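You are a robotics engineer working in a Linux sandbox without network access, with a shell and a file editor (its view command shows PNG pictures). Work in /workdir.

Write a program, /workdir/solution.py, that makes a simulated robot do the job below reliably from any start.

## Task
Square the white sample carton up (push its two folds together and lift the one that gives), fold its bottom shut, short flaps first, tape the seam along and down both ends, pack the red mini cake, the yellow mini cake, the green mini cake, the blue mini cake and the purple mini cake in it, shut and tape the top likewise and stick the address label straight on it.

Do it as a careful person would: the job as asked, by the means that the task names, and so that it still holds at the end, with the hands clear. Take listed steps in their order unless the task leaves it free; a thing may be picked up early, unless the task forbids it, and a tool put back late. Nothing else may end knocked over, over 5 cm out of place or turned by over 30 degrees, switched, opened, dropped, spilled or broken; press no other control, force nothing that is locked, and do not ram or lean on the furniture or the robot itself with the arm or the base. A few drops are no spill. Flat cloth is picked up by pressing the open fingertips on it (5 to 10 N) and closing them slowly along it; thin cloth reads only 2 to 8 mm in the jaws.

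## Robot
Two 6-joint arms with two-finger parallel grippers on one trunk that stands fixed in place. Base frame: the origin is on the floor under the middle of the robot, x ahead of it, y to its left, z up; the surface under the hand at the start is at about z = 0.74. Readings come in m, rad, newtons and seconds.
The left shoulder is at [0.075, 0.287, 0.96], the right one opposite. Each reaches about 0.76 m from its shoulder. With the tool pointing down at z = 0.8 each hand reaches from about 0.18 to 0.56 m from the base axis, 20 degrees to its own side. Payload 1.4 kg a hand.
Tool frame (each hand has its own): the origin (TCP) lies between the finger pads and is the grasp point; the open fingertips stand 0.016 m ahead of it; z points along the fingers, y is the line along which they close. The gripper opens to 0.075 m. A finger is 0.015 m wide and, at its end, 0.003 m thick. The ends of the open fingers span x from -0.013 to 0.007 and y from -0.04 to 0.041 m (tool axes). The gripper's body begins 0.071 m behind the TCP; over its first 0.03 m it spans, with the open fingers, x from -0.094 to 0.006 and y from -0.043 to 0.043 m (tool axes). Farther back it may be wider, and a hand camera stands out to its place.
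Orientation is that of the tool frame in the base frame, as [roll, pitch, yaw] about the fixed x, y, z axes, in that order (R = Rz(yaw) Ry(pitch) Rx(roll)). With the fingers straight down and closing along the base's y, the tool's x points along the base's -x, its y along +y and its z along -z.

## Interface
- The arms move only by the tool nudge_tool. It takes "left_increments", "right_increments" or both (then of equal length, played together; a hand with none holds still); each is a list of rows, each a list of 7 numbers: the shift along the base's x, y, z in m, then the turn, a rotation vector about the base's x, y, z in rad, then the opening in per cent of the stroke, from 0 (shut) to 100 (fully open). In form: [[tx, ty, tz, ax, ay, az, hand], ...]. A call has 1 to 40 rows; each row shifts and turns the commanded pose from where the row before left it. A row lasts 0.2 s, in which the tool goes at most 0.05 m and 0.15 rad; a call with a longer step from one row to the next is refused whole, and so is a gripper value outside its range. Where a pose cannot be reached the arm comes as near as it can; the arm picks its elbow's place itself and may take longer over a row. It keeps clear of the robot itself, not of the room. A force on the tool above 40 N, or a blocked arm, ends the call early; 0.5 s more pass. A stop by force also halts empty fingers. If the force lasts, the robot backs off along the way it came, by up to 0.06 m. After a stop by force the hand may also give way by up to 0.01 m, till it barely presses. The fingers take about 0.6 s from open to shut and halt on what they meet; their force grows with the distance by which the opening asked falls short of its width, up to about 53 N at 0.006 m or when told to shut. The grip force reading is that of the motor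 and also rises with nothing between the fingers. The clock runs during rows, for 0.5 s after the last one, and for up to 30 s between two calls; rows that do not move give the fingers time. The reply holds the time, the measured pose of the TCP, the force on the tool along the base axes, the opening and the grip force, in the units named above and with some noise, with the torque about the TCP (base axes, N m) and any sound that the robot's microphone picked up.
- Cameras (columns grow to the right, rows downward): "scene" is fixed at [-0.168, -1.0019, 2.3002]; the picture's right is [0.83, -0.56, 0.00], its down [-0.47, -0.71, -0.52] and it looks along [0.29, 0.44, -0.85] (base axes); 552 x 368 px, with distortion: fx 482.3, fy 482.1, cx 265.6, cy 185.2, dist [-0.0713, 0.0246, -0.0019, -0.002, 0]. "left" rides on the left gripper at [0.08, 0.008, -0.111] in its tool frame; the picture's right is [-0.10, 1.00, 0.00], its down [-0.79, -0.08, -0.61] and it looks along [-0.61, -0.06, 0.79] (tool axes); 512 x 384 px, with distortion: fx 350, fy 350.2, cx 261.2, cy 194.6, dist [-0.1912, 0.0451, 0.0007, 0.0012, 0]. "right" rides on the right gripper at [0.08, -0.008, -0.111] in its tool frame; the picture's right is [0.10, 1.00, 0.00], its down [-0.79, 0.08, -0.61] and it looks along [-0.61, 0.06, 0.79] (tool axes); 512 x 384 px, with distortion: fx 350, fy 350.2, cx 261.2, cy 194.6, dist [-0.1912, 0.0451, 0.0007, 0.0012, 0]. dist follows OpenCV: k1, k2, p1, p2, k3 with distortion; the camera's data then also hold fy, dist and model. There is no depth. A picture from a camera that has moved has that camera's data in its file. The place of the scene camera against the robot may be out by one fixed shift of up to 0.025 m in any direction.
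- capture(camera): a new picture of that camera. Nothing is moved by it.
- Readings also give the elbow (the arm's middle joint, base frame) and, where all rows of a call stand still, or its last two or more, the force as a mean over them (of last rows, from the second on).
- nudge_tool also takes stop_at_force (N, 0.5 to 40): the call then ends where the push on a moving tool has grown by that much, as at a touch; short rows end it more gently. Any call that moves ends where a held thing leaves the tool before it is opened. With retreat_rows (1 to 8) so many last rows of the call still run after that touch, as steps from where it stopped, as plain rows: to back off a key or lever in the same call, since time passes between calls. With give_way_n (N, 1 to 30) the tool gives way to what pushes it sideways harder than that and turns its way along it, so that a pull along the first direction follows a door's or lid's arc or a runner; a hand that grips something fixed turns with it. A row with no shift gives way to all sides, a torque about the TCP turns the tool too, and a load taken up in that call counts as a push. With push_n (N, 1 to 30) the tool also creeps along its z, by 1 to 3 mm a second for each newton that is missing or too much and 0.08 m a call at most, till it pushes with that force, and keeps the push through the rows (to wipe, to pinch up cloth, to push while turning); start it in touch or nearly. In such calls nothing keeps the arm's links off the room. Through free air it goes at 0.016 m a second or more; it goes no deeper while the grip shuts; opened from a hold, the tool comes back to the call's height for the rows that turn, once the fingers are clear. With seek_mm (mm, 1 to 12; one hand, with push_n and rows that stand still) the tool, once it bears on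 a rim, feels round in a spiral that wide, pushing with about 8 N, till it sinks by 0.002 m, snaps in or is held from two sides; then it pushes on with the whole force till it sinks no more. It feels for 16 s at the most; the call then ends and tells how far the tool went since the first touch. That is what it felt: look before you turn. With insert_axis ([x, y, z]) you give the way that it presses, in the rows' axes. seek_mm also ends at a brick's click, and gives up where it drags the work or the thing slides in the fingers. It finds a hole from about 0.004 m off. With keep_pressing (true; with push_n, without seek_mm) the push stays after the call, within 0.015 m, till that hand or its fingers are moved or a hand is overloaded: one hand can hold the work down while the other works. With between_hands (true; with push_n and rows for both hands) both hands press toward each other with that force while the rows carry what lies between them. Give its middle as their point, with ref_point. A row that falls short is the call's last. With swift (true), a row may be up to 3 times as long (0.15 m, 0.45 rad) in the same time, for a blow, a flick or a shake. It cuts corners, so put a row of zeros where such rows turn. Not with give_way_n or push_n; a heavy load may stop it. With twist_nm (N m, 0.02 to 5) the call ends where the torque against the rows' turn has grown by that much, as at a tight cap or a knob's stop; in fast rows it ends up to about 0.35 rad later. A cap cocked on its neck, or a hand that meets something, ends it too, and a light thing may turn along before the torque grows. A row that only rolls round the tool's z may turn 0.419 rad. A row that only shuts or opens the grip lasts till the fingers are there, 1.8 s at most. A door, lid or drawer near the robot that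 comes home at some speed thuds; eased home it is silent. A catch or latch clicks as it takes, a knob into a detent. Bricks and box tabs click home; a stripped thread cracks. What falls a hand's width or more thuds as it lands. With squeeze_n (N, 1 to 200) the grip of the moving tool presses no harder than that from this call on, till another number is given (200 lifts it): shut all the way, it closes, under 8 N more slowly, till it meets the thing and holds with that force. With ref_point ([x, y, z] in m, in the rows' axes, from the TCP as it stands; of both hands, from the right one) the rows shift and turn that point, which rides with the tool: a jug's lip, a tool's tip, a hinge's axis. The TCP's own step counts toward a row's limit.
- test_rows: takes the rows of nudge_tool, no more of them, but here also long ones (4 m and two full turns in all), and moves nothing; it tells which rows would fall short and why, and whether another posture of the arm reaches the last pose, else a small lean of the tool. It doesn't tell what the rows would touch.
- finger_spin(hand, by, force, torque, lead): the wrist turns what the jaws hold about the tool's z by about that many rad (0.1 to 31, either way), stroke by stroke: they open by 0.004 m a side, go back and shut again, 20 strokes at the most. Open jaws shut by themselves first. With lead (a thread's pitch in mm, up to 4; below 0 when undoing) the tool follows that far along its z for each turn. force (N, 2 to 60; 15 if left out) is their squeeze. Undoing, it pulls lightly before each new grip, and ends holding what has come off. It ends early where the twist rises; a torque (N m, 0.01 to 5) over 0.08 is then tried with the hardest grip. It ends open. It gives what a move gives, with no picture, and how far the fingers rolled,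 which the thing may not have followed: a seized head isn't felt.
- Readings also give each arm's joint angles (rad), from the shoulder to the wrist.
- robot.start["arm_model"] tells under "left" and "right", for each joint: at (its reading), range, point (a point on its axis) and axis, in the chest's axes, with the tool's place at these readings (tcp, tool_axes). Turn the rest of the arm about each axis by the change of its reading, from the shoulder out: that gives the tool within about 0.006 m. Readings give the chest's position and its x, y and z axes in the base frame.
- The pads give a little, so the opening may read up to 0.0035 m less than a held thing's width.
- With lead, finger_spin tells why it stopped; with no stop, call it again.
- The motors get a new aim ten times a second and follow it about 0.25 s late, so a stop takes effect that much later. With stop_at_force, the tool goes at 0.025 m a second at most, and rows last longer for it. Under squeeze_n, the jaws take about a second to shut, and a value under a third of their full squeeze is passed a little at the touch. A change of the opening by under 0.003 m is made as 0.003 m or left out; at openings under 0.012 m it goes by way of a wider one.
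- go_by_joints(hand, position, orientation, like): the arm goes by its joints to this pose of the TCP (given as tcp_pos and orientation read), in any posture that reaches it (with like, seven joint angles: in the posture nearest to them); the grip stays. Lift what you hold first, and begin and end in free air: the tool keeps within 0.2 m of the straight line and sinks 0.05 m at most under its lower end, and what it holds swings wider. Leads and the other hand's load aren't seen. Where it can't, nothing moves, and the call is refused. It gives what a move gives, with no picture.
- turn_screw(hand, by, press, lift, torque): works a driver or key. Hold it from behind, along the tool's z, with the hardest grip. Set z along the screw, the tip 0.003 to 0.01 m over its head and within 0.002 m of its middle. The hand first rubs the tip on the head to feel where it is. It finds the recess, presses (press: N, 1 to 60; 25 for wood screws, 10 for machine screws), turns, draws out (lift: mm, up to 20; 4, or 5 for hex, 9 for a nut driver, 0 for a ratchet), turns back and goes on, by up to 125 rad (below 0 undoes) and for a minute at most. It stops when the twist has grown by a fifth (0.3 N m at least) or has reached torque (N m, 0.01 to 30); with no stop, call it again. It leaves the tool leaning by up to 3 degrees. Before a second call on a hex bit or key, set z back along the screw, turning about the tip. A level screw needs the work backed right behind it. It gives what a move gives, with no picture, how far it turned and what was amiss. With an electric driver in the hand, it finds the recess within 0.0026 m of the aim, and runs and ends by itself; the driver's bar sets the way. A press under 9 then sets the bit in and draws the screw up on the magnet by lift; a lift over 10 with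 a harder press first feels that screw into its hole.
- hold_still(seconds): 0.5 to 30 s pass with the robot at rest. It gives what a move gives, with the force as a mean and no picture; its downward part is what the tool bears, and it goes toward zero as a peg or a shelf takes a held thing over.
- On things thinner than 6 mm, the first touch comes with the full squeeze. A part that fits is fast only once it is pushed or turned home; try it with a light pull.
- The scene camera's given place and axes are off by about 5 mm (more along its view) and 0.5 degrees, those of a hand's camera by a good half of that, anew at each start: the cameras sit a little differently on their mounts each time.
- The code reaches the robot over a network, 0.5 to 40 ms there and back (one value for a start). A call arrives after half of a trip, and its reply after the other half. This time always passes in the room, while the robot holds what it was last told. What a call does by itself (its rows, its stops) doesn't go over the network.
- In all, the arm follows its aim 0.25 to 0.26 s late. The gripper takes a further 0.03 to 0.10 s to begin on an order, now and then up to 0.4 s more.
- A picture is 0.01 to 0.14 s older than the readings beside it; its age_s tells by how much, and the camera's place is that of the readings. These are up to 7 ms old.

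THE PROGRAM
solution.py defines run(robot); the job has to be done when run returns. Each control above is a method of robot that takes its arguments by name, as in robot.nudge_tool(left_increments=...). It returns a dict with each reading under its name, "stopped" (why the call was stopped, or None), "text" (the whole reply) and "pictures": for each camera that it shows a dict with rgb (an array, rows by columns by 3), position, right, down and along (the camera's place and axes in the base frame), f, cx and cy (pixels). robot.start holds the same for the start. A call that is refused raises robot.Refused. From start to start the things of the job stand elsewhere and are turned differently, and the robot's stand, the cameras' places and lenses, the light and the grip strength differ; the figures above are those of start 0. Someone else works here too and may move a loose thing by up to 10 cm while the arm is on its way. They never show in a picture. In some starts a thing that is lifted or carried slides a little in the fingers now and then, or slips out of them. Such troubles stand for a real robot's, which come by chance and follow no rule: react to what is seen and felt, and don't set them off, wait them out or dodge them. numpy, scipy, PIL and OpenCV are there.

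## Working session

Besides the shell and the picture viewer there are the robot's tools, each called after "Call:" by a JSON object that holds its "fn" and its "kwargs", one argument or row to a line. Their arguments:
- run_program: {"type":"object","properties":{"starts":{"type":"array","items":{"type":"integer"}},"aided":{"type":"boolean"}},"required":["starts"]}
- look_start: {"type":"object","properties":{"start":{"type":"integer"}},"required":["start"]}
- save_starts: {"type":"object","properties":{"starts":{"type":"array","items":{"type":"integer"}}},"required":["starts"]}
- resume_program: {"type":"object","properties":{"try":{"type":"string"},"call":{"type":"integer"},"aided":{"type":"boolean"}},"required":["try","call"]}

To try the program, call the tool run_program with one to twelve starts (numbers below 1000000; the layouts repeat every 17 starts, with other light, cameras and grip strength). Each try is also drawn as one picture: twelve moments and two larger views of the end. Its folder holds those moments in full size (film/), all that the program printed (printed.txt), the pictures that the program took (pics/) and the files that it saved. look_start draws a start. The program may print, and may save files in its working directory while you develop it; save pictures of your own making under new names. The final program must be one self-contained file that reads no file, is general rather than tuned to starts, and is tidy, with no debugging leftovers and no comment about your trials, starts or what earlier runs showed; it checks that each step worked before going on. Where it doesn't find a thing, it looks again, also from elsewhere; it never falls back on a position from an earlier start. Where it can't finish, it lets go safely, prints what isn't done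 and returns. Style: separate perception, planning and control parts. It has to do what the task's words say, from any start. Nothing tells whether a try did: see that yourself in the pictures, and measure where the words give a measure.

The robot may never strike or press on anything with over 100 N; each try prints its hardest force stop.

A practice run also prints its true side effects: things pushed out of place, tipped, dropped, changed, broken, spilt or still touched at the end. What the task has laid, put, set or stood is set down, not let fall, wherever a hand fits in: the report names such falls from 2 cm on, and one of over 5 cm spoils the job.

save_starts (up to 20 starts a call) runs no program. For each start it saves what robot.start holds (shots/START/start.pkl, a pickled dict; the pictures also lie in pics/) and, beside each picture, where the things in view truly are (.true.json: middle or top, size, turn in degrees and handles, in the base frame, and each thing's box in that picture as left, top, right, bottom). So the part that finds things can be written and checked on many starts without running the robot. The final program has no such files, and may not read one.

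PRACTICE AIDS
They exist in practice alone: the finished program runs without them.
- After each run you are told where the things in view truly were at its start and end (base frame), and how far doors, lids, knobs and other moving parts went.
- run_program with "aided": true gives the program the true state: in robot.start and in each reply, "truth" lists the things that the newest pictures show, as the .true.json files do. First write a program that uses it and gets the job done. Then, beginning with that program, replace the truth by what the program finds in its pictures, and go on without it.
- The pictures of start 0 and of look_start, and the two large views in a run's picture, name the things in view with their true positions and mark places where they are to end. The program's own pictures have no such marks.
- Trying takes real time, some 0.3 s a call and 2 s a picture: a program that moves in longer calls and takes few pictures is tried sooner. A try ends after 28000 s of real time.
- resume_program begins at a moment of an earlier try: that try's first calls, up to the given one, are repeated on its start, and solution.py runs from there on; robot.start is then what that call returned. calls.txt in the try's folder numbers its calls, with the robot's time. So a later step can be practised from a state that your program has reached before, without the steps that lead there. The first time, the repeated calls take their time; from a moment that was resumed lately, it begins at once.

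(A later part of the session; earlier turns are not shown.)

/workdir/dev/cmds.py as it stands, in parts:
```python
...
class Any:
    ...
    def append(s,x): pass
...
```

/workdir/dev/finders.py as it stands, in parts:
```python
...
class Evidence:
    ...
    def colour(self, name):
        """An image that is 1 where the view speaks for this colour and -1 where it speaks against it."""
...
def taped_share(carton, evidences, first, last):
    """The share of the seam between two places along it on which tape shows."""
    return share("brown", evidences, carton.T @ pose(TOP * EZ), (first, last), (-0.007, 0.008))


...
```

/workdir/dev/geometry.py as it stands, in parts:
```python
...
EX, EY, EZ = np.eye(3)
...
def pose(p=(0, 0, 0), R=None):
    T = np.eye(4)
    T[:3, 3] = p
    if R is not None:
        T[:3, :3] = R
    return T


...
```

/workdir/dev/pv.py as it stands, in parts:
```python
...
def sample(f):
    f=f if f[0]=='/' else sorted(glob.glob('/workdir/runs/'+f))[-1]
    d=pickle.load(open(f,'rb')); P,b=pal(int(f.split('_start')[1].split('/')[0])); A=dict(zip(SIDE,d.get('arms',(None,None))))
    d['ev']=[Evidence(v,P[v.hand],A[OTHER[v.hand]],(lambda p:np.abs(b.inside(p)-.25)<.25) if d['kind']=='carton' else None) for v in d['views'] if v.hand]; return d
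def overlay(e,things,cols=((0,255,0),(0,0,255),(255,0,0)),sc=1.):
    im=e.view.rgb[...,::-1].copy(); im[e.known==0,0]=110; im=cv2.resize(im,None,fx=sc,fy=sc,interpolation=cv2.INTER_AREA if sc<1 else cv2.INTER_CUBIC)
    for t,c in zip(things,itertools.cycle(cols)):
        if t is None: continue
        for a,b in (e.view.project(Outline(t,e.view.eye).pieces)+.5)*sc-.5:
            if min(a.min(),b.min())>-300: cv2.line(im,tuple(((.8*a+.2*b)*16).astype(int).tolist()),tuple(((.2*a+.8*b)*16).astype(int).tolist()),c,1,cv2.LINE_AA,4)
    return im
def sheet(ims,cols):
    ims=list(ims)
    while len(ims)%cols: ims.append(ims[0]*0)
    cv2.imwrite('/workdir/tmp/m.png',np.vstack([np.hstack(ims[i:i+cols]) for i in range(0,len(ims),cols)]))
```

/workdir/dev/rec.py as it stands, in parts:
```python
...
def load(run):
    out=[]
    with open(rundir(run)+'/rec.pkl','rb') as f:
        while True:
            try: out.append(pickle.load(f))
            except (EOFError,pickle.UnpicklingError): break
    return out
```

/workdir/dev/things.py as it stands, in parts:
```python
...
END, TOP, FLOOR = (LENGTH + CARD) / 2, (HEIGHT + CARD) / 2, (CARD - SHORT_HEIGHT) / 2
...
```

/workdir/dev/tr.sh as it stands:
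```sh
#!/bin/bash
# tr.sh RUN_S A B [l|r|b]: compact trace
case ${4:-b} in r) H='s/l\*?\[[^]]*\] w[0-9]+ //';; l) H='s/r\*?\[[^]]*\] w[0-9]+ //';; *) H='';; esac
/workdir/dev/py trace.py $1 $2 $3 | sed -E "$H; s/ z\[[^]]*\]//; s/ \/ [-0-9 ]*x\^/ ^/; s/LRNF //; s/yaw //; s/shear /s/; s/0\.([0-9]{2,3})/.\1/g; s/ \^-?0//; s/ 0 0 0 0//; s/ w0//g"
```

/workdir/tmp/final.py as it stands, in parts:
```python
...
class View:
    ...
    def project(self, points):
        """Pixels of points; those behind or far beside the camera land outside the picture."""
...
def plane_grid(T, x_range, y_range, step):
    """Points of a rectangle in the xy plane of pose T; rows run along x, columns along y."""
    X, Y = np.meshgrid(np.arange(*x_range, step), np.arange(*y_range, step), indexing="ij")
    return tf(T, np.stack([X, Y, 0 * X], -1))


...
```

```bash
cd /workdir/dev; cat finders.py; cat pv.py
```

```text
from things import *


# =====================================================================================
# Perception: finding the things
# =====================================================================================
COLOURS = ("red", "yellow", "green", "blue", "purple")
HUES = {"red": (0, 14, 0.5), "brown": (30, 9, 0.56), "yellow": (47, 9, 0.56), "green": (100, 32, 0.3),
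        "blue": (225, 18, 0.52), "purple": (302, 26, 0.33), "wood": (35, 14, 0.18)}
WOOD = vec(0.96, 0.85, 0.72)
SOUGHT = {"gun": Gun.lying_at((0, 0), 0), "carton": lying_carton((0, 0), -PI / 2, FLAT), "feeder": Feeder(on_table((0, 0), 0, Feeder.HEIGHT)),
          **{colour: Cake(on_table((0, 0)), colour) for colour in COLOURS}}


class Palette:
    """What white looks like to a hand's camera, by the wood and the white card on the table, and which pixels the open gripper covers."""

    def __init__(self, views):
        grid = plane_grid(on_table((0, 0)), (0.3, 0.7), (-0.8, 0.4), 0.01)
        rgb = np.concatenate([view.sample(view.rgb, view.project(grid)).reshape(-1, 3) for view in views]) + 1.0
        rgb = rgb[rgb[:, 0] > 100]
        hues = rgb / rgb[:, 1:2]

        def like(colour, within=0.04):
            return np.linalg.norm(hues / colour * colour[1] - 1, axis=1) < within

        wood = max(rgb[::len(rgb) // 150], key=lambda wood: like(wood).sum() + like(wood / WOOD).sum())
        self.white = np.median(rgb[like(wood, 0.08)], 0) / WOOD
        value = np.sort([(view.rgb / self.white).max(2) for view in views], 0)
        dark = cv2.morphologyEx(((value[-2] < 0.5) & (value[-4] < 0.4)).astype(np.uint8), cv2.MORPH_CLOSE, np.ones((15, 15)))
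        self.gripper = cv2.dilate(dark, np.ones((9, 9))) > 0


class Evidence:
    """What the pixels of a view say about colours and edges. Dark pixels on the spheres (of the other arm) say nothing."""

    def __init__(self, view, palette, spheres=None, on_wood=None):
        self.view, self.maps = view, {}
        self.rgb = cv2.GaussianBlur((view.rgb / palette.white).astype(np.float32), (0, 0), 0.7)
        height, width = self.rgb.shape[:2]
        pixels = np.mgrid[1.5:height:4, 1.5:width:4][::-1].transpose(1, 2, 0)
        rays = view.rays(pixels.reshape(-1, 2))
        rays /= np.linalg.norm(rays, axis=1)[:, None]

        def as_image(values):
            return cv2.resize(values.reshape(pixels.shape[:2]).astype(np.float32), (width, height))

        hidden = palette.gripper
        if spheres is not None:
            centres, radii = spheres[0][0] - view.eye, spheres[1] + 0.008
            behind = (rays @ centres.T > np.sqrt(np.maximum((centres ** 2).sum(1) - radii ** 2, 0))).any(1)
            hidden = hidden | (cv2.dilate(as_image(behind) * (self.rgb.max(2) < 0.5), np.ones((9, 9))) > 0)
        self.known = np.pad(~hidden[3:-3, 3:-3], 3).astype(np.float32)
        ground = view.eye + rays * ((TABLE_Z - view.eye[2]) / np.minimum(rays[:, 2:], -1e-6))
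        self.on_wood = 1.0 if on_wood is None else as_image(on_wood(ground))

    def colour(self, name):
        """An image that is 1 where the view speaks for this colour and -1 where it speaks against it."""
        if name not in self.maps:
            hue, saturation, value = cv2.split(cv2.cvtColor(self.rgb, cv2.COLOR_RGB2HSV))
            if name == "white":
                pale = saturation < 0.18
                verdict = np.where(pale, 0.15 + 0.85 * self.on_wood, np.minimum(self.colour("brown"), 0)) * (value > 0.28)
            elif name == "black":
                verdict = np.where((value < 0.45) & (saturation * value < 0.15), 1, -1)
            else:
                middle, spread, least = HUES[name]
                verdict = np.where((np.abs(wrap(hue - middle, 360)) < spread) & (saturation > least) & (saturation * value > 0.07), 1, -1)
            self.maps[name] = (verdict * self.known).astype(np.float32)
        return self.maps[name]

    def shades(self, blur):
        """Brightness, warmth and greenness, blurred."""
        if blur not in self.maps:
            mixture = np.array([[0.3, 0.4, 0.3], [1.5, 0, -1.5], [-0.75, 1.5, -0.75]], np.float32)
            self.maps[blur] = cv2.GaussianBlur(cv2.transform(np.log(self.rgb + 0.08), mixture), (0, 0), blur)
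        return self.maps[blur]

    def colour_at(self, name, points):
        """The verdicts on a colour at points given by (row, column, xyz)."""
        return self.view.sample(self.colour(name), self.view.project(points))

    def edges_at(self, pieces, blur):
        """How clearly pieces of edge, given by (row, column, end, xyz), show; below 0 where they do not."""
        ends = self.view.project(pieces).astype(np.float32)
        first, along = ends[:, :, 0], ends[:, :, 1] - ends[:, :, 0]
        across = along[..., ::-1] * np.float32([1, -1]) * (blur / (np.linalg.norm(along, axis=-1, keepdims=True) + 1e-6))
        spots = [first + part * along for part in (0.15, 0.5, 0.85)]
        steps = np.array([self.view.sample(self.shades(blur), uv + across) - self.view.sample(self.shades(blur), uv - across) for uv in spots])
        contrast = np.maximum(np.linalg.norm(steps.mean(0), axis=-1) - 0.7 * np.sqrt(steps.var(0).sum(-1)), 0)
        return (contrast / (contrast + 0.12) - 0.2) * self.view.sample(self.known, spots[0]) * self.view.sample(self.known, spots[2])


class Outline:
    """Spots on the faces and pieces of the edges of a thing that can be seen from an eye."""
    EDGE_WIDTH = 0.04

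    def __init__(self, thing, eye, solids=None, count=26):
        solids = solids or thing.solids()
        step = 2 * thing.SIZE / count
        screen = pose(thing.middle, frame(thing.middle - eye, x=(0.31, 0.53, 0.17)))
        rays = plane_grid(screen, (-thing.SIZE, thing.SIZE), (-thing.SIZE, thing.SIZE), step).reshape(-1, 3) - eye
        pieces = np.concatenate([solid.edges() for solid in solids])
        reach = np.array([solid.hit(eye, np.r_[rays, pieces.mean(1) - eye]) for solid in solids])
        nearest, colours = reach.min(0), np.array([solid.colour for solid in solids])[reach[:, :len(rays)].argmin(0)]
        self.pieces, nearest = pieces[nearest[len(rays):] > 0.998], nearest[:len(rays)]
        self.spots = {colour: eye + rays[chosen] * nearest[chosen, None] for colour in set(colours)
                      for chosen in [(colours == colour) & np.isfinite(nearest)] if chosen.any()}
        self.area = step ** 2
        ends = (self.pieces - eye) @ screen[:3, :3]
        ends = ends[..., :2] / ends[..., 2:]
        length = np.linalg.norm(ends[:, 1] - ends[:, 0], axis=1) + 1e-9
        along, offset = (ends[:, 1] - ends[:, 0]) / length[:, None], ends.mean(1)[:, None] - ends.mean(1)
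        overlap = ((along @ along.T) ** 8 * np.exp(-((offset * along[:, ::-1] * (1, -1)).sum(2) / 0.012) ** 2)
                   * np.maximum(1 - np.abs((offset * along).sum(2)) / length, 0))
        self.edge_areas = self.EDGE_WIDTH * np.minimum(length * norm(thing.middle - eye), 0.04) / np.maximum(overlap.sum(1), 1)

    def agreement(self, evidence, moves, blur=None):
        """For each of the moves, the area (m2) of the thing that the evidence then speaks for; with a blur, edges count too."""
        def after(points):
            return (points.reshape(-1, 3) @ moves[:, :3, :3].transpose(0, 2, 1) + moves[:, None, :3, 3]).reshape(len(moves), *points.shape)

        total = self.area * sum(evidence.colour_at(colour, after(spots)).sum(1) for colour, spots in self.spots.items())
        if blur and len(self.pieces):
            total = total + evidence.edges_at(after(self.pieces), blur) @ self.edge_areas
        return total


def slides(about, xs, ys, angles):
    """All moves along the table by these shifts and turns."""
    x, y, angle = (values.ravel() for values in np.meshgrid(xs, ys, angles))
    moves = np.tile(np.eye(4), (len(x), 1, 1))
    moves[:, :3, :3] = turns(2, angle)
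    moves[:, :3, 3] = about - moves[:, :3, :3] @ about + np.c_[x, y, 0 * x]
    return moves


def around(reach, step):
    return np.arange(-round(reach / step), round(reach / step) + 1) * step


def agreement(thing, evidences, blur, moves=np.eye(4)[None]):
    solids = thing.solids()
    return sum(Outline(thing, evidence.view.eye, solids).agreement(evidence, moves, blur) for evidence in evidences)


def nudged(thing, evidences, step, blur):
    """The thing slid to the nearest place where it agrees best with the pictures."""
    for _ in range(3):
        steps = around(2 * step, step)
        moves = slides(thing.middle, steps, steps, steps / (0.6 * thing.SIZE) if thing.TURN else [0])
        last, thing = thing, thing.moved_to(moves[agreement(thing, evidences, blur, moves).argmax()] @ thing.T)
        if separation(last, thing) < 1.9 * step:
            break
    return thing


def rough_places(thing, evidences, reach, turn, count, eye=None, free=None):
    """The likeliest distinct places of a thing, by colours alone, within a reach (x, y) and a turn of where it is thought to be."""
    step = 0.008 + 0.04 * thing.SIZE
    moves = slides(thing.middle, around(reach[0], step), around(reach[1], step), around(turn, step / (0.6 * thing.SIZE)))
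    if free:
        moves = moves[free((moves @ np.r_[thing.middle, 1])[:, :3])]
    scores = np.zeros(len(moves))
    for evidence in evidences:
        outline = Outline(thing, evidence.view.eye if eye is None else eye, count=18)
        shown = np.flatnonzero(evidence.view.shows(evidence.view.project((moves @ np.r_[thing.middle, 1])[:, :3]), -80))
        for chosen in np.array_split(shown, len(shown) // 2000 + 1) if len(shown) else ():
            scores[chosen] += outline.agreement(evidence, moves[chosen])
    marks, places = np.concatenate([moves @ np.r_[thing.middle + 0.5 * thing.SIZE * side * EX, 1] for side in (-1, 1)], 1), []
    for _ in range(count):
        places.append(thing.moved_to(moves[scores.argmax()] @ thing.T))
        scores[np.linalg.norm(marks - marks[scores.argmax()], axis=1) < 3 * step] = -9
    return places


def likeness(thing, evidences, shown=0.6):
    """The share of a thing's surface that has its colours, of what the pictures show; that counts as no less than `shown` of one view."""
    spots = [(evidence, colour, points[None]) for evidence in evidences for colour, points in Outline(thing, evidence.view.eye).spots.items()]
    fitting = np.concatenate([evidence.colour_at(colour, points)[0] > 0 for evidence, colour, points in spots])
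    visible = sum(evidence.view.sample(evidence.known, evidence.view.project(points)).sum() for evidence, _, points in spots)
    return fitting.sum() / max(visible, shown * len(fitting) / len(evidences))


def find(thing, evidences, reach=0.12, turn=35 * DEG, shown=0.6):
    """A rigid thing near where it is thought to be, or None."""
    found = rough_places(thing, evidences, (reach, reach), min(turn, thing.TURN), 2)
    for step, blur in ((0.004, 3), (0.001, 1.2)):
        found = [nudged(thing, evidences, step, blur) for thing in found]
    thing = max(found, key=lambda thing: agreement(thing, evidences, 1.2))
    return thing if likeness(thing, evidences, shown) > 0.6 else None


def find_nose(nose, grip, evidences):
    """The nose of the gun in the hand, or None. Between the fingers the gun may lean about their closing line, and slide."""
    for reach, step, blur in ((0.03, 0.003, 3), (0.004, 0.001, 1.2)):
        plane = nose.T @ pose(grip[:3, 3], rx(PI / 2))
        moves = plane @ slides(vec(0, 0, 0), around(reach, step), [0], around(reach, step) / grip[0, 3]) @ inv(plane)
        nose = nose.moved_to(moves[agreement(nose, evidences, blur, moves).argmax()] @ nose.T)
    return nose if likeness(nose, evidences, 0.3) > 0.6 else None


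def seam_offset(carton, evidences):
    """How far to the side of its known place the right end of the seam shows, which is the camera's own error."""
    seen = nudged(nudged(carton, evidences, 0.002, 2), evidences, 0.001, 1.3)
    return np.clip(tf(inv(carton.T), seen.at(END, 0, 0))[1], -0.006, 0.006) * carton.T[:3, 1]


def reshaped(carton, expected, evidences, reach, turn, step, blur):
    """The carton with the shear and the flap angles, within a reach of its own, that agree best with the pictures."""
    def worth(variant):
        surprise = sum(abs(variant.flaps[key] - expected.flaps[key]) for key in variant.flaps) + abs(variant.shear - expected.shear)
        return agreement(variant, evidences, blur) - 0.002 * surprise

    if carton.shut:
        return nudged(carton.closed(), evidences, step, blur)
    shears = np.unique(np.minimum(carton.shear + around(reach / 2.5, turn / 1.5), FLAT))
    carton = max((nudged(carton.sheared(shear), evidences, step, blur) for shear in shears), key=worth)
    for key in () if carton.shear > 60 * DEG else LONG_FLAPS + SHORT_FLAPS:
        angles = np.unique(np.clip(carton.flaps[key] + around(reach, turn), -60 * DEG, (80 if key in LONG_FLAPS else 104) * DEG))
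        carton = max((carton.folded({key: angle}) for angle in angles), key=worth)
    return nudged(carton, evidences, step, blur)


def find_carton(guesses, evidences):
    """The carton, starting from guesses of its state; the first is the likeliest."""
    results = []
    for guess in guesses:
        found = [nudged(carton, evidences, 0.006, 4) for carton in [guess] + rough_places(guess, evidences, (0.13, 0.13), 35 * DEG, 2)]
        carton = max(found, key=lambda carton: agreement(carton, evidences, 4))
        for reach, turn, step, blur in ((48, 8, 0.004, 3), (32, 4, 0.002, 2), (4, 2, 0.001, 1.3)):
            carton = reshaped(carton, guess, evidences, reach * DEG, turn * DEG, step, blur)
        results.append(carton)
    return max(results, key=lambda carton: agreement(carton, evidences, 1.3) + 0.005 * (carton is results[0])
               + 0.05 * carton.shut * taped_share(carton, evidences, -0.115, 0.115))


def find_border(evidences, T, reach, turn, half_length, inner, outer):
    """The frame, near T, of a straight border on the table with one colour (name, sign) behind it and another before it."""
    moves = T @ slides(vec(0, 0, 0), around(reach[0], 0.005), around(reach[1], 0.02), around(turn, 0.004 / half_length))
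    band = np.array([(x, y, 0, 1) for x in (0.003, 0.012, 0.03) for y in np.linspace(-half_length, half_length, 14)])
    scores = 0
    for (colour, sign), side in ((inner, 1), (outer, -1)):
        points = ((band * (side, 1, 1, 1)) @ moves.transpose(0, 2, 1))[..., :3]
        scores = scores + sign * np.tanh(sum(evidence.colour_at(colour, points) for evidence in evidences) / 2).sum(1)
    return moves[scores.argmax()]


def showing(evidences, point):
    return [evidence for evidence in evidences if evidence.view.shows(evidence.view.project(point), -30)]


def has_left(thing, evidence):
    """Whether bare wood shows where a thing is thought to be."""
    spots = Outline(thing, evidence.view.eye).spots
    return np.concatenate([(evidence.colour_at("wood", points[None]) > 0) & (evidence.colour_at(colour, points[None]) < 0)
                           for colour, points in spots.items()], 1).mean() > 0.6


def edge_fit(thing, evidences):
    """How clearly, on average, the edges of a thing show at about the place where it is thought to be; near 0 if it is not there."""
    thing, total, shown = nudged(thing, evidences, 0.002, 3), 0, 0
    for evidence in evidences:
        outline = Outline(thing, evidence.view.eye)
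        clearness = evidence.edges_at(outline.pieces[None], 2)[0]
        total, shown = total + clearness @ outline.edge_areas, shown + (clearness != 0) @ outline.edge_areas
    return total / max(shown, 0.02)


def find_moved(things, evidences):
    """Those of the named things that have left their places and show elsewhere."""
    moved_things = {}
    for name, thing in things.items():
        views = [evidence for evidence in evidences if has_left(thing, evidence)]
        found = find(thing, views, shown=0.8) if views else None
        if found and separation(found, thing) > 0.02:
            moved_things[name] = found
    return moved_things


def stays(thing, evidences):
    """Whether what little the pictures show of a thing is where it is thought to be."""
    return likeness(thing, evidences, 0.05) > 0.6


def handle_outline(T, evidence):
    """Where red shows on and around the handle of a gun at T."""
    return evidence.colour_at("red", plane_grid(T @ pose(0.016 * EZ), (-0.31, -0.12), (0.01, 0.056), 0.001)) > 0


def find_anywhere(thing, evidences, bench, others):
    """A rigid thing anywhere on the bench beside the other things, from views of the whole table, or None."""
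    def free(points):
        return np.all([np.abs(bench.inside(points) - 0.3) < 0.3] + [block.distance(points) > 0.018 for other in others for block in other.blocks()], 0)

    thing = thing.moved_to(shifted(thing.T, np.r_[vec(0.48, -0.2) - thing.middle[:2], 0]))
    places = rough_places(thing, evidences, (0.32, 0.68), thing.TURN, 3 if thing.TURN else 6, thing.middle + 2 * EZ, free)
    found = [find(place, showing(evidences, place.middle), 0.02, 10 * DEG) for place in places if showing(evidences, place.middle)]
    return max((thing for thing in found if thing and free(thing.middle)),
               key=lambda thing: agreement(thing, showing(evidences, thing.middle), 1.2), default=None)


def find_things(evidences):
    """Whatever views of the whole table show of the things as they are laid out for the job."""
    bench = Bench(find_border(evidences, on_table((0.28, -0.2)), (0.2, 0), 16 * DEG, 0.55, ("wood", 1), ("wood", -1)))
    board = Board(find_border(evidences, bench.T @ pose((0.52, 0, 0)), (0.08, 0.22), 12 * DEG, 0.2, ("white", 1), ("wood", 1)))
    things = {"bench": bench, "board": board}
    for name, thing in SOUGHT.items():
        thing = find_anywhere(thing, evidences, bench, things.values())
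        if thing:
            things[name] = thing
    return things


def share(colour, evidences, T, x_range, y_range):
    """The share of a rectangle in the xy plane of T that has the colour, in the view from its z side that shows most of that.
    Up to half of the rectangle may be hidden."""
    grid = plane_grid(T, x_range, y_range, 0.003)
    return max([(evidence.colour_at(colour, grid) > 0).mean() / max(evidence.view.sample(evidence.known, evidence.view.project(grid)).mean(), 0.5)
                for evidence in evidences if unit(evidence.view.eye - T[:3, 3]) @ T[:3, 2] > 0.2], default=0)


def holds(carton, colour, evidences):
    """Whether the top of a cake shows inside the open carton."""
    return share(colour, evidences, carton.T @ pose((FLOOR + 0.035) * EZ), (-0.115, 0.115), (-0.08, 0.08)) > 0.015


def shows_label(T, evidences):
    return share("white", evidences, T, (-0.02, 0.05), (-0.03, 0.03)) > 0.4


def taped_share(carton, evidences, first, last):
    """The share of the seam between two places along it on which tape shows."""
    return share("brown", evidences, carton.T @ pose(TOP * EZ), (first, last), (-0.007, 0.008))


def taped_depth(carton, evidences, side):
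    """How far the tape reaches down an end wall."""
    wall = carton.T @ pose((side * END, 0, TOP), frame(side * EX, x=-EZ))
    depths = np.arange(0.015, 0.05, 0.003)
    return next((depth for depth in depths if share("brown", evidences, wall, (depth, depth + 0.001), (-0.05, 0.05)) < 0.25), depths[-1])
"""perception evaluation helpers"""
from drive import *
import finders as F
def surveys(): return sorted(glob.glob('/workdir/runs/067*/see_052*'))+sorted(glob.glob('/workdir/runs/045*/see_052*'))
@functools.lru_cache(None)
def pal(start):
    d=pickle.load(open(sorted(glob.glob('/workdir/runs/*_start%d/see_0*_things.pkl'%start))[-1],'rb'))
    return {h:Palette([v for v in d['views'] if v.hand==h]) for h in SIDE},d['true']['bench']
def sample(f):
    f=f if f[0]=='/' else sorted(glob.glob('/workdir/runs/'+f))[-1]
    d=pickle.load(open(f,'rb')); P,b=pal(int(f.split('_start')[1].split('/')[0])); A=dict(zip(SIDE,d.get('arms',(None,None))))
    d['ev']=[Evidence(v,P[v.hand],A[OTHER[v.hand]],(lambda p:np.abs(b.inside(p)-.25)<.25) if d['kind']=='carton' else None) for v in d['views'] if v.hand]; return d
def overlay(e,things,cols=((0,255,0),(0,0,255),(255,0,0)),sc=1.):
    im=e.view.rgb[...,::-1].copy(); im[e.known==0,0]=110; im=cv2.resize(im,None,fx=sc,fy=sc,interpolation=cv2.INTER_AREA if sc<1 else cv2.INTER_CUBIC)
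    for t,c in zip(things,itertools.cycle(cols)):
        if t is None: continue
        for a,b in (e.view.project(Outline(t,e.view.eye).pieces)+.5)*sc-.5:
            if min(a.min(),b.min())>-300: cv2.line(im,tuple(((.8*a+.2*b)*16).astype(int).tolist()),tuple(((.2*a+.8*b)*16).astype(int).tolist()),c,1,cv2.LINE_AA,4)
    return im
def sheet(ims,cols):
    ims=list(ims)
    while len(ims)%cols: ims.append(ims[0]*0)
    cv2.imwrite('/workdir/tmp/m.png',np.vstack([np.hstack(ims[i:i+cols]) for i in range(0,len(ims),cols)]))
```

```bash
cd /workdir/dev; export OMP_NUM_THREADS=1 OPENBLAS_NUM_THREADS=1; cat > /tmp/a.py <<'E'
from pv import *
ims=[]
for n in (811,818,829):
    d=sample('089_start336/see_%d_carton.pkl'%n); c=d['things']['carton']
    print(n,taped_share(c,d['ev'],-.055,.025),[taped_share(c,[e],-.055,.025) for e in d['ev']], taped_share(c,d['ev'],-.115,.115))
    ims+=[overlay(e,[c],sc=.9) for e in d['ev']]
sheet(ims,2)
E
./py /tmp/a.py; ./tr.sh 89_336 811 830 b | cut -c1-200
```

```text
811 1.0 [(0.1259259259259259), (1.0)] 1.0
818 0.02962962962962963 [(0.02962962962962963), (0.0)] 0.625974025974026
829 1.0 [(0.2814814814814815), (1.0)] 1.0
812 l[387 -11 948] w75 r*[517 -393 895] w75 [.456 -.22 .792] -52.7 s0.0 90 90 90 90
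813 l[387 -11 948] w75 r[517 -392 895] w75 [.456 -.22 .792] -52.7 s0.0 90 90 90 90
815 l*[388 -12 948] w75 r*[383 -321 1030] w75 [.456 -.22 .792] -52.7 s0.0 90 90 90 90
816 l[388 -12 948] w75 r[383 -321 1029] w75 [.456 -.22 .792] -52.7 s0.0 90 90 90 90
819 l*[276 416 1059] w75 r[383 -321 1029] w75 [.456 -.22 .792] -52.7 s0.0 90 90 90 90
820 l[276 416 1059] w75 r*[468 -245 886] w39 [.456 -.22 .792] -52.7 s0.0 90 90 90 90
821 l[276 416 1059] w75 r*[469 -246 875] w39 [.456 -.22 .792] -52.7 s0.0 90 90 90 90
822 l[276 416 1059] w75 r*[445 -214 881] w39 [.456 -.22 .792] -52.7 s0.0 90 90 90 90
823 l[276 416 1059] w75 r*[442 -213 875] w39 [.456 -.22 .792] -52.7 s0.0 90 90 90 90
824 l[276 416 1059] w75 r*[420 -181 879] w39 [.456 -.22 .792] -52.7 s0.0 90 90 90 90
825 l[276 416 1059] w75 r*[417 -182 876] w39 [.456 -.22 .792] -52.7 s0.0 90 90 90 90
826 l*[386 -13 947] w75 r*[293 -269 998] w73 [.456 -.22 .792] -52.7 s0.0 90 90 90 90
827 l[386 -13 948] w75 r[293 -269 999] w73 [.456 -.22 .792] -52.7 s0.0 90 90 90 90
```

View /workdir/tmp/m.png

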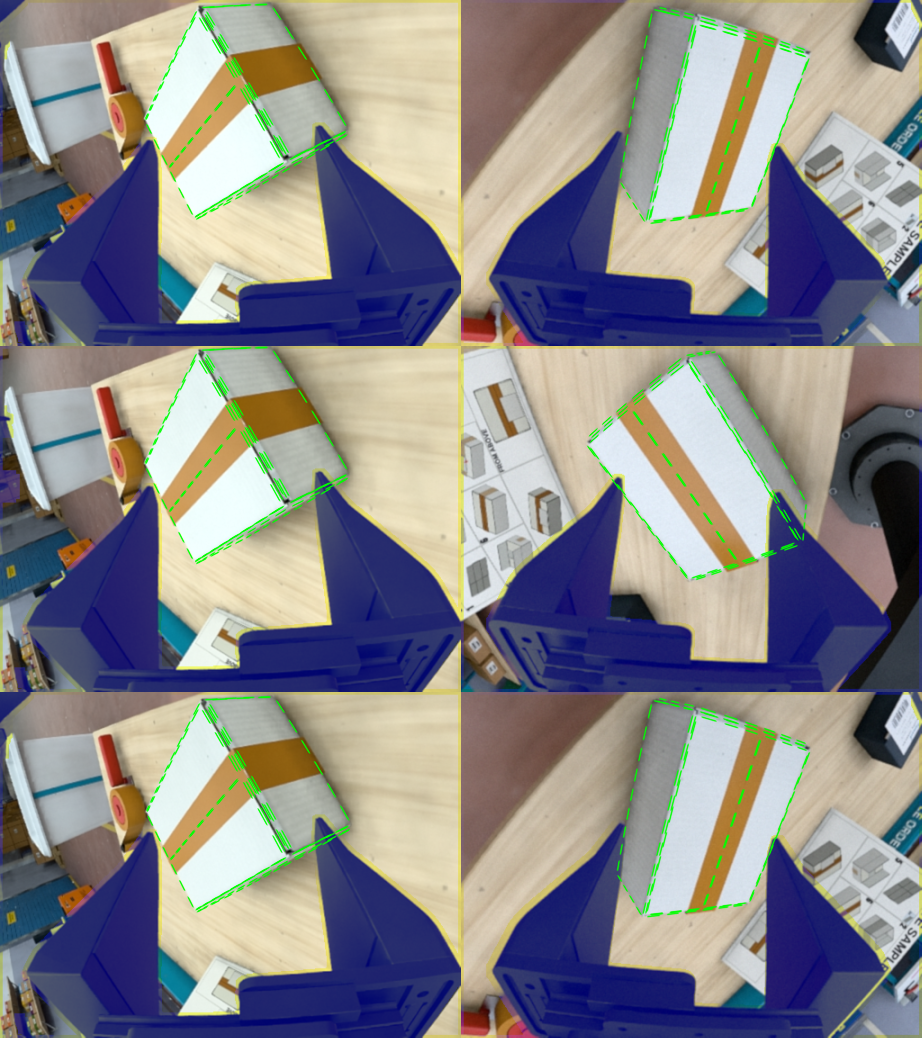

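```bash
cd /workdir/dev; export OMP_NUM_THREADS=1 OPENBLAS_NUM_THREADS=1; grep -n '"brown"' *.py | cut -c1-170; cat > /tmp/a.py <<'E'
from pv import *
rows=[];wood=[];card=[]
for f in sorted(glob.glob('/workdir/runs/08[5789]*/see_*_carton.pkl')):
    d=pickle.load(open(f,'rb')); c=d['things']['carton']
    if not c.shut or c.lies: continue
    d=sample(f)
    for e in d['ev']:
        hsv=cv2.cvtColor(e.rgb,cv2.COLOR_RGB2HSV)
        def get(T,xr,yr):
            uv=e.view.project(plane_grid(T,xr,yr,.003)); k=e.view.sample(e.known,uv)>.99
            return e.view.sample(hsv,uv)[k]
        a=get(c.T@pose(TOP*EZ),(.075,.11),(-.007,.008)); b=get(c.T@pose(TOP*EZ),(.075,.11),(.05,.07))
        w=hsv[(e.colour('wood')>0)&(e.colour('brown')<0)]
        if len(a)>20: rows.append((*np.percentile(a[:,0],(10,90)),np.percentile(a[:,1],10),np.median(a[:,2]),np.percentile(b[:,1],90) if len(b) else 0,np.median(w[:,1]) if len(w) else 0,f[14:],e.view.hand))
A=np.array([r[:6] for r in rows]); print(len(A)); print(np.percentile(A,(0,1,5,50,95,99,100),axis=0))
for r in sorted(rows,key=lambda r:r[2])[:8]: print(np.round(r[:6],2),r[6:])
E
./py /tmp/a.py
```

```text
finders.py:8:HUES = {"red": (0, 14, 0.5), "brown": (30, 9, 0.56), "yellow": (47, 9, 0.56), "green": (100, 32, 0.3),
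finders.py:63:                verdict = np.where(pale, 0.15 + 0.85 * self.on_wood, np.minimum(self.colour("brown"), 0)) * (value > 0.28)
finders.py:334:    return share("brown", evidences, carton.T @ pose(TOP * EZ), (first, last), (-0.007, 0.008))
finders.py:341:    return next((depth for depth in depths if share("brown", evidences, wall, (depth, depth + 0.001), (-0.05, 0.05)) < 0.25), depths[-1])
things.py:164:                Drum(axle, 0.036, (0.02, 0.0235), "red"), Drum(axle, 0.054, (-0.025, 0.023), "brown")]
things.py:173:        return [Block(self.T, (-0.007, 0.013), (-0.015, 0.005), tape, "brown"), Drum(self.T @ pose(self.AXLE), 0.054, tape, "brown"),
things.py:174:                Block(self.T @ pose(R=rz(28 * DEG)), (-0.012, -0.011), (-0.006, 0.09), tape, "brown")]
437
[[ 24.023  29.077   0.002   0.594   0.      0.24 ]
 [ 27.284  29.924   0.015   0.719   0.      0.242]
 [ 29.795  30.765   0.534   0.774   0.006   0.246]
 [ 33.485  34.323   0.764   0.844   0.018   0.255]
 [ 35.337  36.101   0.837   0.94    0.08    0.264]
 [ 35.716 237.814   0.863   0.994   0.23    0.276]
 [ 35.989 351.047   0.872   1.089   0.518   0.327]]
[ 27.43 299.93   0.     0.97   0.     0.25] ('085_start271/see_713_carton.pkl', 'right')
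[ 27.26 236.44   0.01   0.95   0.09   0.27] ('088_start323/see_670_carton.pkl', 'left')
[ 26.4  246.59   0.01   0.79   0.03   0.28] ('088_start306/see_724_carton.pkl', 'left')
[ 26.85 246.12   0.01   0.87   0.03   0.26] ('088_start306/see_729_carton.pkl', 'left')
[ 33.9  238.59   0.01   1.08   0.02   0.26] ('085_start257/see_818_carton.pkl', 'right')
[ 31.3  233.33   0.02   1.09   0.04   0.25] ('085_start257/see_818_carton.pkl', 'left')
[ 29.19 174.46   0.02   0.83   0.19   0.24] ('088_start306/see_729_carton.pkl', 'right')
[ 28.06 351.05   0.03   0.97   0.05   0.25] ('085_start271/see_713_carton.pkl', 'left')
```

```bash
cd /workdir/dev; export OMP_NUM_THREADS=1 OPENBLAS_NUM_THREADS=1; cat > /tmp/a.py <<'E'
from pv import *
ims=[]
for f in ('085_start271/see_713_carton.pkl','088_start323/see_670_carton.pkl','088_start306/see_724_carton.pkl','085_start257/see_818_carton.pkl'):
    d=sample(f); c=d['things']['carton']
    print(f,[taped_share(c,[e],-.115,.115) for e in d['ev']])
    ims+=[overlay(e,[c],sc=.8) for e in d['ev']]
sheet(ims,4)
E
./py /tmp/a.py; grep -A3 "SEE 713" ../runs/085_start271/log.txt | cut -c1-160; grep -A3 "SEE 670" ../runs/088_start323/log.txt | cut -c1-160; grep -A3 "SEE 724" ../runs/088_start306/log.txt | cut -c1-160; grep -A3 "SEE 818" ../runs/085_start257/log.txt | cut -c1-160; grep -h SIGHT ../runs/089*/log.txt
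```

```text
085_start271/see_713_carton.pkl [(0.046753246753246755), (0.0521045343506025)]
088_start323/see_670_carton.pkl [(0.39284831451399127), (0.5798263288168745)]
088_start306/see_724_carton.pkl [(0.5966438831361437), (0.3765868025525748)]
085_start257/see_818_carton.pkl [(0.04415584415584416), (0.05830227807736595)]
SEE 713 recover at [ 0.452 -0.22   0.792] yaw -53.0 z[0. 0. 1.] shear 0.0 LRNF 90 90 90 90 / 90 90 90 90 off 1 -1 0.0 like 0.95 ERR 1 -1 0.4 z0 sh0.0 fl 0 0 0 0
TAPE 0.05 0.015 0.015 False
THING 716 gun off 3 2 0.6 like 0.93 ERR 2 2 0.6
STAYS 0.70
SEE 670 lay_label at [ 0.45  -0.21   0.792] yaw -56.1 z[0. 0. 1.] shear 0.0 LRNF 90 90 90 90 / 90 90 90 90 off 15 12 -0.8 like 0.74 ERR 17 15 -0.7 z-0 sh-0.1 fl
SEE 675 lay_label at [ 0.453 -0.214  0.792] yaw -56.1 z[0. 0. 1.] shear 0.0 LRNF 90 90 90 90 / 90 90 90 90 off 3 -4 -0.0 like 0.74 ERR 20 11 -0.7 z-0 sh-0.1 fl 
SEE 695 stick_label at [ 0.435 -0.223  0.792] yaw -55.3 z[0. 0. 1.] shear 0.0 LRNF 90 90 90 90 / 90 90 90 90 off -18 -9 0.8 like 0.81 ERR 1 3 0.2 z0 sh-0.1 fl 0
DONE 695 label t=1242 real=2597 cpu=152
SEE 724 lay_label at [ 0.457 -0.209  0.792] yaw -53.4 z[0. 0. 1.] shear -1.3 LRNF 90 90 90 90 / 90 90 90 90 off 8 13 6.1 like 0.71 ERR 20 16 0.5 z0 sh-0.6 fl 0 
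SEE 729 lay_label at [ 0.455 -0.21   0.792] yaw -53.8 z[0. 0. 1.] shear -1.3 LRNF 90 90 90 90 / 90 90 90 90 off -2 -1 -0.4 like 0.72 ERR 18 15 0.2 z0 sh-0.6 fl 
SEE 750 stick_label at [ 0.44  -0.225  0.792] yaw -54.5 z[0. 0. 1.] shear -1.3 LRNF 90 90 90 90 / 90 90 90 90 off -15 -15 -0.8 like 0.74 ERR 2 1 -0.5 z0 sh-0.6 
DONE 750 label t=1337 real=2686 cpu=170
SEE 818 recover at [ 0.452 -0.221  0.792] yaw -53.0 z[0. 0. 1.] shear 0.0 LRNF 90 90 90 90 / 90 90 90 90 off 2 1 -0.0 like 0.96 ERR 0 -1 0.4 z0 sh0.6 fl 0 0 0 0
TAPE 0.06 0.015 0.015 False
THING 821 gun off -1 2 0.6 like 0.95 ERR -2 1 -0.2
STAYS 0.82
SIGHT 256 [-8.088 -0.     2.484] like 0.97 true [-4.275 -2.625 -1.583] gap 0.042
SIGHT 665 [-6.967 -0.001 -0.757] like 0.91 true [-3.646 -4.484 -1.087] gap 0.046
SIGHT 241 [-2.311 -0.003  4.313] like 0.98 true [-2.151  0.512  3.158] gap 0.044
SIGHT 619 [-5.938  0.004 -5.065] like 0.89 true [-3.967 -0.176 -4.443] gap 0.044
SIGHT 252 [-7.316  0.     5.617] like 0.99 true [-3.553  0.665  0.878] gap 0.042
SIGHT 610 [-13.07    0.002   0.103] like 0.93 true [-5.032 -3.095  0.802] gap 0.044
SIGHT 272 [-8.889  0.008 -5.021] like 0.93 true [-6.385 -3.702 -6.089] gap 0.046
SIGHT 642 [ -7.078  -0.002 -17.214] like 0.94 true [ -3.068   1.245 -15.274] gap 0.046
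SIGHT 287 [-6.999 -0.002  0.392] like 0.97 true [-4.229 -0.827 -2.044] gap 0.044
SIGHT 707 [-10.212   0.018  -0.028] like 0.88 true [-3.614 -0.572 -1.294] gap 0.046
SIGHT 245 [-4.082  0.     1.704] like 0.97 true [-4.407 -0.017  0.4  ] gap 0.040
SIGHT 652 [-7.166  0.021  1.477] like 0.93 true [-5.028  1.73   4.574] gap 0.042
SIGHT 274 [-10.136  -0.      3.044] like 0.97 true [-6.077 -0.174  0.094] gap 0.044
SIGHT 639 [-8.978  0.01  -1.436] like 0.90 true [-5.257 -1.264 -1.723] gap 0.044
SIGHT 262 [-1.072  0.002  0.391] like 0.96 true [1.062 2.141 0.751] gap 0.040
SIGHT 609 [-7.103  0.016  0.001] like 0.86 true [-4.588 -2.366 -0.437] gap 0.044
SIGHT 325 [-10.875   0.009 -13.435] like 0.92 true [ -5.32    1.655 -15.993] gap 0.044
SIGHT 734 [-11.243   0.001   1.93 ] like 0.92 true [-5.497  0.343 -0.253] gap 0.046
SIGHT 309 [-9.138 -0.001  3.85 ] like 0.95 true [-7.241 -3.402  2.114] gap 0.044
SIGHT 702 [-10.066  -0.002  -1.617] like 0.94 true [-5.411 -1.476  0.267] gap 0.044
SIGHT 351 [-9.102  0.002  3.403] like 0.95 true [-6.493 -2.475  0.67 ] gap 0.044
SIGHT 761 [-4.105  0.015  0.142] like 0.87 true [-0.991 -3.674  1.036] gap 0.046
SIGHT 253 [-8.032  0.006 -0.409] like 0.88 true [-3.664 -1.876  1.74 ] gap 0.046
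SIGHT 653 [-7.943  0.011 -3.792] like 0.89 true [-2.082 -0.778 -0.94 ] gap 0.044
```

View /workdir/tmp/m.png

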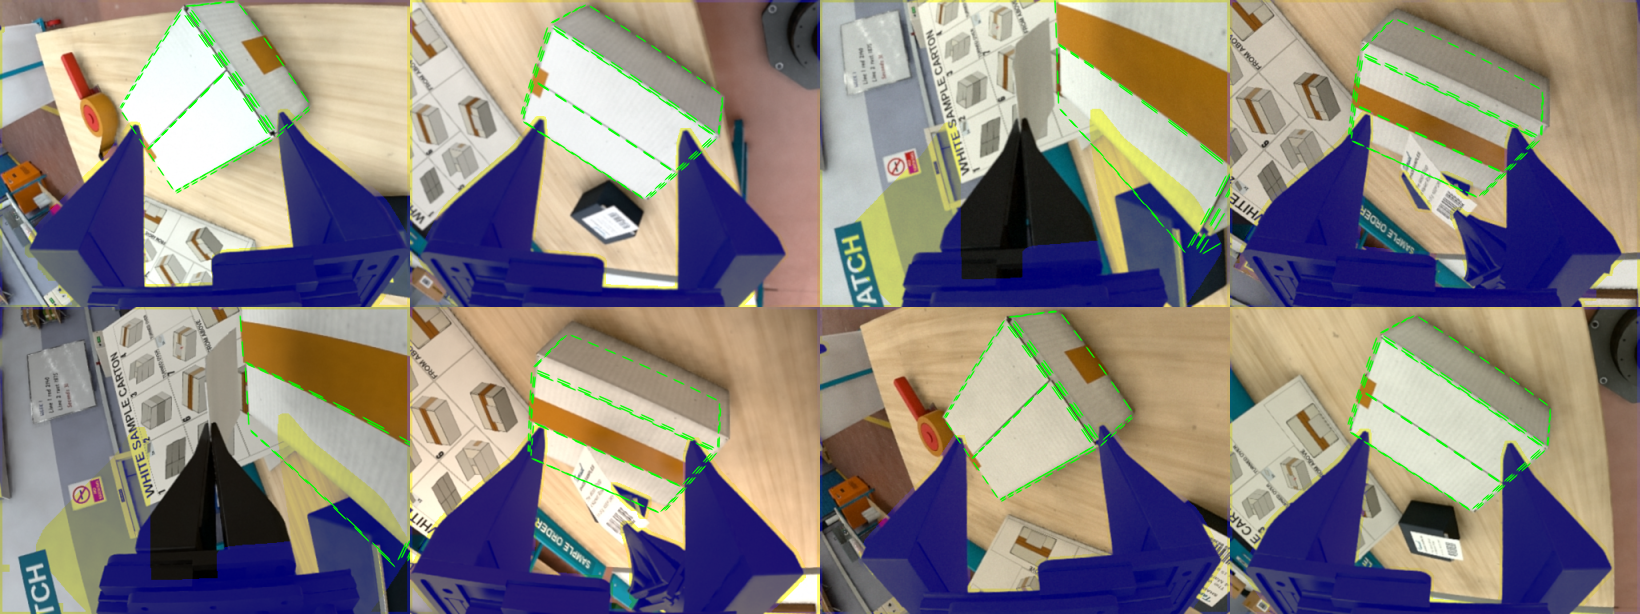

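```bash
cd /workdir/dev; sed -n 1,150p things.py; grep -n "class Block" -A50 planning.py | head -80
```

```text
from planning import *


# =====================================================================================
# The things of the job
# =====================================================================================
LENGTH, WIDTH, HEIGHT, FLAP, CARD = 0.2435, 0.1735, 0.101, 0.086, 0.0035
SHORT_HEIGHT = HEIGHT - 2 * CARD
END, TOP, FLOOR = (LENGTH + CARD) / 2, (HEIGHT + CARD) / 2, (CARD - SHORT_HEIGHT) / 2
LEFT_FLAP, RIGHT_FLAP, NEAR_FLAP, FAR_FLAP = (1, 0, -1), (1, 0, 1), (1, 1, -1), (1, 1, 1)
LONG_FLAPS, SHORT_FLAPS = (NEAR_FLAP, FAR_FLAP), (LEFT_FLAP, RIGHT_FLAP)
FLAT = 88 * DEG


class Thing:
    """Something on the table. Its blocks keep the arms away; its solids say how it looks.
    SIZE is its extent about its MIDDLE, and TURN how far it has to be turned either way to look for it."""
    MIDDLE, SIZE, TURN = vec(0, 0, 0), 0.1, PI

    def __init__(self, T):
        self.T = T

    @property
    def middle(self):
        return tf(self.T, self.MIDDLE)

    def at(self, x, y, z):
        return tf(self.T, (x, y, z))

    def moved_to(self, T):
        twin = copy.copy(self)
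        twin.T = T
        return twin


class Carton(Thing):
    """The carton's frame lies in its middle, x along the seam and z through the end that is being worked on.
    Flaps are named (end, axis, side); their angles count inward from the wall. Shear is what it lacks of being square."""
    SIZE, TURN = 0.25, 80 * DEG

    def __init__(self, T, flaps=None, shear=0.0):
        super().__init__(T)
        self.shear = shear
        self.flaps = dict(flaps or {(end, axis, side): 0.0 for end in (1, -1) for axis in (0, 1) for side in (1, -1)})

    def folded(self, flaps):
        return Carton(self.T, {**self.flaps, **flaps}, self.shear)

    def closed(self, angle=PI / 2):
        """The carton with level short flaps and the long ones at the angle."""
        return self.folded({key: angle if key in LONG_FLAPS else PI / 2 for key in LONG_FLAPS + SHORT_FLAPS})

    def sheared(self, shear):
        """The carton with another shear; a lying one keeps the wall under it in place."""
        return lying_carton(*footing(self), shear, self.flaps) if self.lies else Carton(self.T, self.flaps, shear)

    @property
    def lies(self):
        return abs(self.T[2, 2]) < 0.5

    @property
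    def shut(self):
        return min(self.flaps[key] for key in LONG_FLAPS) > 75 * DEG

    @property
    def gapes(self):
        """Whether the opening is square and the long flaps lean well away from it."""
        return max(self.flaps[key] for key in LONG_FLAPS) < -12 * DEG and abs(self.shear) < 5 * DEG

    @property
    def gap(self):
        """Where the free edges of the long flaps stand, across the seam."""
        return [key[2] * (WIDTH / 2 - FLAP * np.sin(self.flaps[key])) for key in LONG_FLAPS]

    @property
    def traps_short_flaps(self):
        return min(self.flaps[key] for key in SHORT_FLAPS) > 68 * DEG and self.flaps[FAR_FLAP] > 28 * DEG

    def other_end(self):
        """The same carton with its frame turned to the other end."""
        flaps = {(-end, axis, -side if axis else side): angle for (end, axis, side), angle in self.flaps.items()}
        return Carton(self.T @ pose(R=rx(PI)), flaps, -self.shear)

    def hinge(self, end, axis, side):
        """Frame on a flap's crease: x outward, z along the wall toward the flap."""
        skew = rz(-self.shear)
        if axis:
            middle, outward = skew[:, 1] * WIDTH / 2 * side + end * HEIGHT / 2 * EZ, side * EY
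        else:
            middle, outward = EX * LENGTH / 2 * side + end * SHORT_HEIGHT / 2 * EZ, side * skew[:, 0]
        return self.T @ pose(middle, frame(end * EZ, x=outward))

    def flap(self, key, angle=None):
        """The crease's frame, turned inward with its flap."""
        return self.hinge(*key) @ pose(R=ry(-(self.flaps[key] if angle is None else angle)))

    def blocks(self, without=(), without_walls=(), trim=0.0):
        blocks = []
        for key in self.flaps:
            half, height = (WIDTH, LENGTH)[key[1]] / 2 - trim, (SHORT_HEIGHT, HEIGHT)[key[1]]
            if key[0] == 1 and key not in without_walls:
                blocks.append(Block(self.hinge(*key), (-CARD / 2, CARD / 2), (-half, half), (-height, 0), "white"))
            if key not in without:
                blocks.append(Block(self.flap(key), (-CARD / 2, CARD / 2), (2 * trim - half, half - 2 * trim), (trim, FLAP), "white"))
        return blocks

    def solids(self):
        return self.blocks(trim=0.002)

    def points(self, count=7):
        """Points on the outlines of the walls and flaps."""
        outline = np.array([(0, y, z) for y in np.linspace(-1, 1, count) for z in (-1, 0, 1)])
        return np.concatenate([tf(block.T, outline * block.half) for block in self.blocks()])


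def on_table(place, yaw=0.0, height=0.0):
    return pose((place[0], place[1], TABLE_Z + height), rz(yaw))


def lying(yaw):
    """Axes of a carton that lies on a long wall with its working end toward the robot."""
    return rz(yaw) @ rx(PI / 2)


def lying_carton(place, yaw, shear, flaps=None):
    """A carton on its long wall, the middle of that wall at the place."""
    middle = vec(np.sin(shear) * WIDTH / 2, CARD / 2 + max(0.003, np.cos(shear) * WIDTH / 2), 0)
    return Carton(pose((place[0], place[1], TABLE_Z), lying(yaw)) @ pose(middle), flaps, shear)


def footing(carton):
    """Place and yaw of the wall on which a carton lies."""
    return carton.at(-np.sin(carton.shear) * WIDTH / 2, 0, 0)[:2], azimuth(carton.T[:3, 0])


def ready_to_pack(site):
    """A carton that stands on its shut bottom with its long flaps spread."""
    return Carton(site @ pose(TOP * EZ, rx(PI))).closed().other_end().folded({key: -25 * DEG for key in LONG_FLAPS})


class Gun(Thing):
    """The tape gun's frame lies in its roller, x from the handle to the roller, y toward the roll and z along the roller."""
    MASS, CENTRE, MIDDLE = 0.42, vec(-0.125, 0.045, 0), vec(-0.1415, 0.0505, 0)
    AXLE, ROLLER, HALF_WIDTH, SIZE, THICKNESS = vec(-0.1045, 0.059, 0), 0.012, 0.029, 0.16, 0.012
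    BALLS = np.vstack([balls((0, 0, -0.015), (0, 0, 0.015), 0.015, 2), balls((-0.03, 0.012, 0), (-0.055, 0.015, 0), 0.027, 2),
                       [np.r_[vec(-0.1045, 0.059, 0) + 0.031 * heading(a), 0.029] for a in np.arange(8) * PI / 4],
                       balls((-0.15, 0.005, -0.011), (-0.15, 0.09, -0.011), 0.018, 3), balls((-0.17, 0.032, 0), (-0.283, 0.032, 0), 0.017, 5)])

    @classmethod
    def lying_at(cls, place, yaw):
63:class Block:
64-    """A box-shaped solid, given by its range along each axis of a frame."""
65-
66-    def __init__(self, T, x, y, z, colour=None):
67-        self.T, self.colour = T @ pose((sum(x) / 2, sum(y) / 2, sum(z) / 2)), colour
68-        self.half = np.abs([x[1] - x[0], y[1] - y[0], z[1] - z[0]]) / 2
69-
70-    def local(self, points):
71-        return (points - self.T[:3, 3]) @ self.T[:3, :3]
72-
73-    def outside(self, local):
74-        return np.abs(local) - self.half
75-
76-    def distance(self, points):
77-        outside = self.outside(self.local(points))
78-        return np.sqrt((np.maximum(outside, 0) ** 2).sum(-1)) + np.minimum(outside.max(-1), 0)
79-
80-    def crossings(self, eye, rays):
81-        middle, half = -eye[:, None] / rays, self.half[:, None] / np.abs(rays)
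82-        return (middle - half).max(0), (middle + half).min(0)
83-
84-    def hit(self, eye, rays):
85-        """After how many of its lengths each ray from the eye meets the solid."""
86-        first, last = self.crossings(self.local(eye), self.T[:3, :3].T @ rays.T + 1e-12)
87-        return np.where((first < last) & (first > 0), first, np.inf)
88-
89-    def edges(self):
90-        """Pieces of the edges, by (piece, end, xyz)."""
91-        return tf(self.T, box_edges(*self.half.round(5)))
92-
93-
94-class Drum(Block):
95-    """A cylinder about the z axis of a frame."""
96-
97-    def __init__(self, T, radius, z, colour=None):
98-        super().__init__(T, (-radius, radius), (-radius, radius), z, colour)
99-
100-    def outside(self, local):
101-        return np.stack([np.hypot(local[..., 0], local[..., 1]), np.abs(local[..., 2])], -1) - self.half[1:]
102-
103-    def crossings(self, eye, rays):
104-        first, last = super().crossings(eye, rays)
105-        square = rays[0] ** 2 + rays[1] ** 2
106-        middle = -eye[:2] @ rays[:2] / square
107-        half = np.sqrt(np.maximum(middle ** 2 + (self.half[0] ** 2 - eye[:2] @ eye[:2]) / square, 0))
108-        return np.maximum(first, middle - half), np.minimum(last, middle + half)
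109-
110-    def edges(self):
111-        rim = np.array([[heading(k * PI / 7), heading((k + 1) * PI / 7)] for k in range(14)])
112-        return tf(self.T, np.concatenate([rim + EZ, rim - EZ]) * self.half)
113-
```

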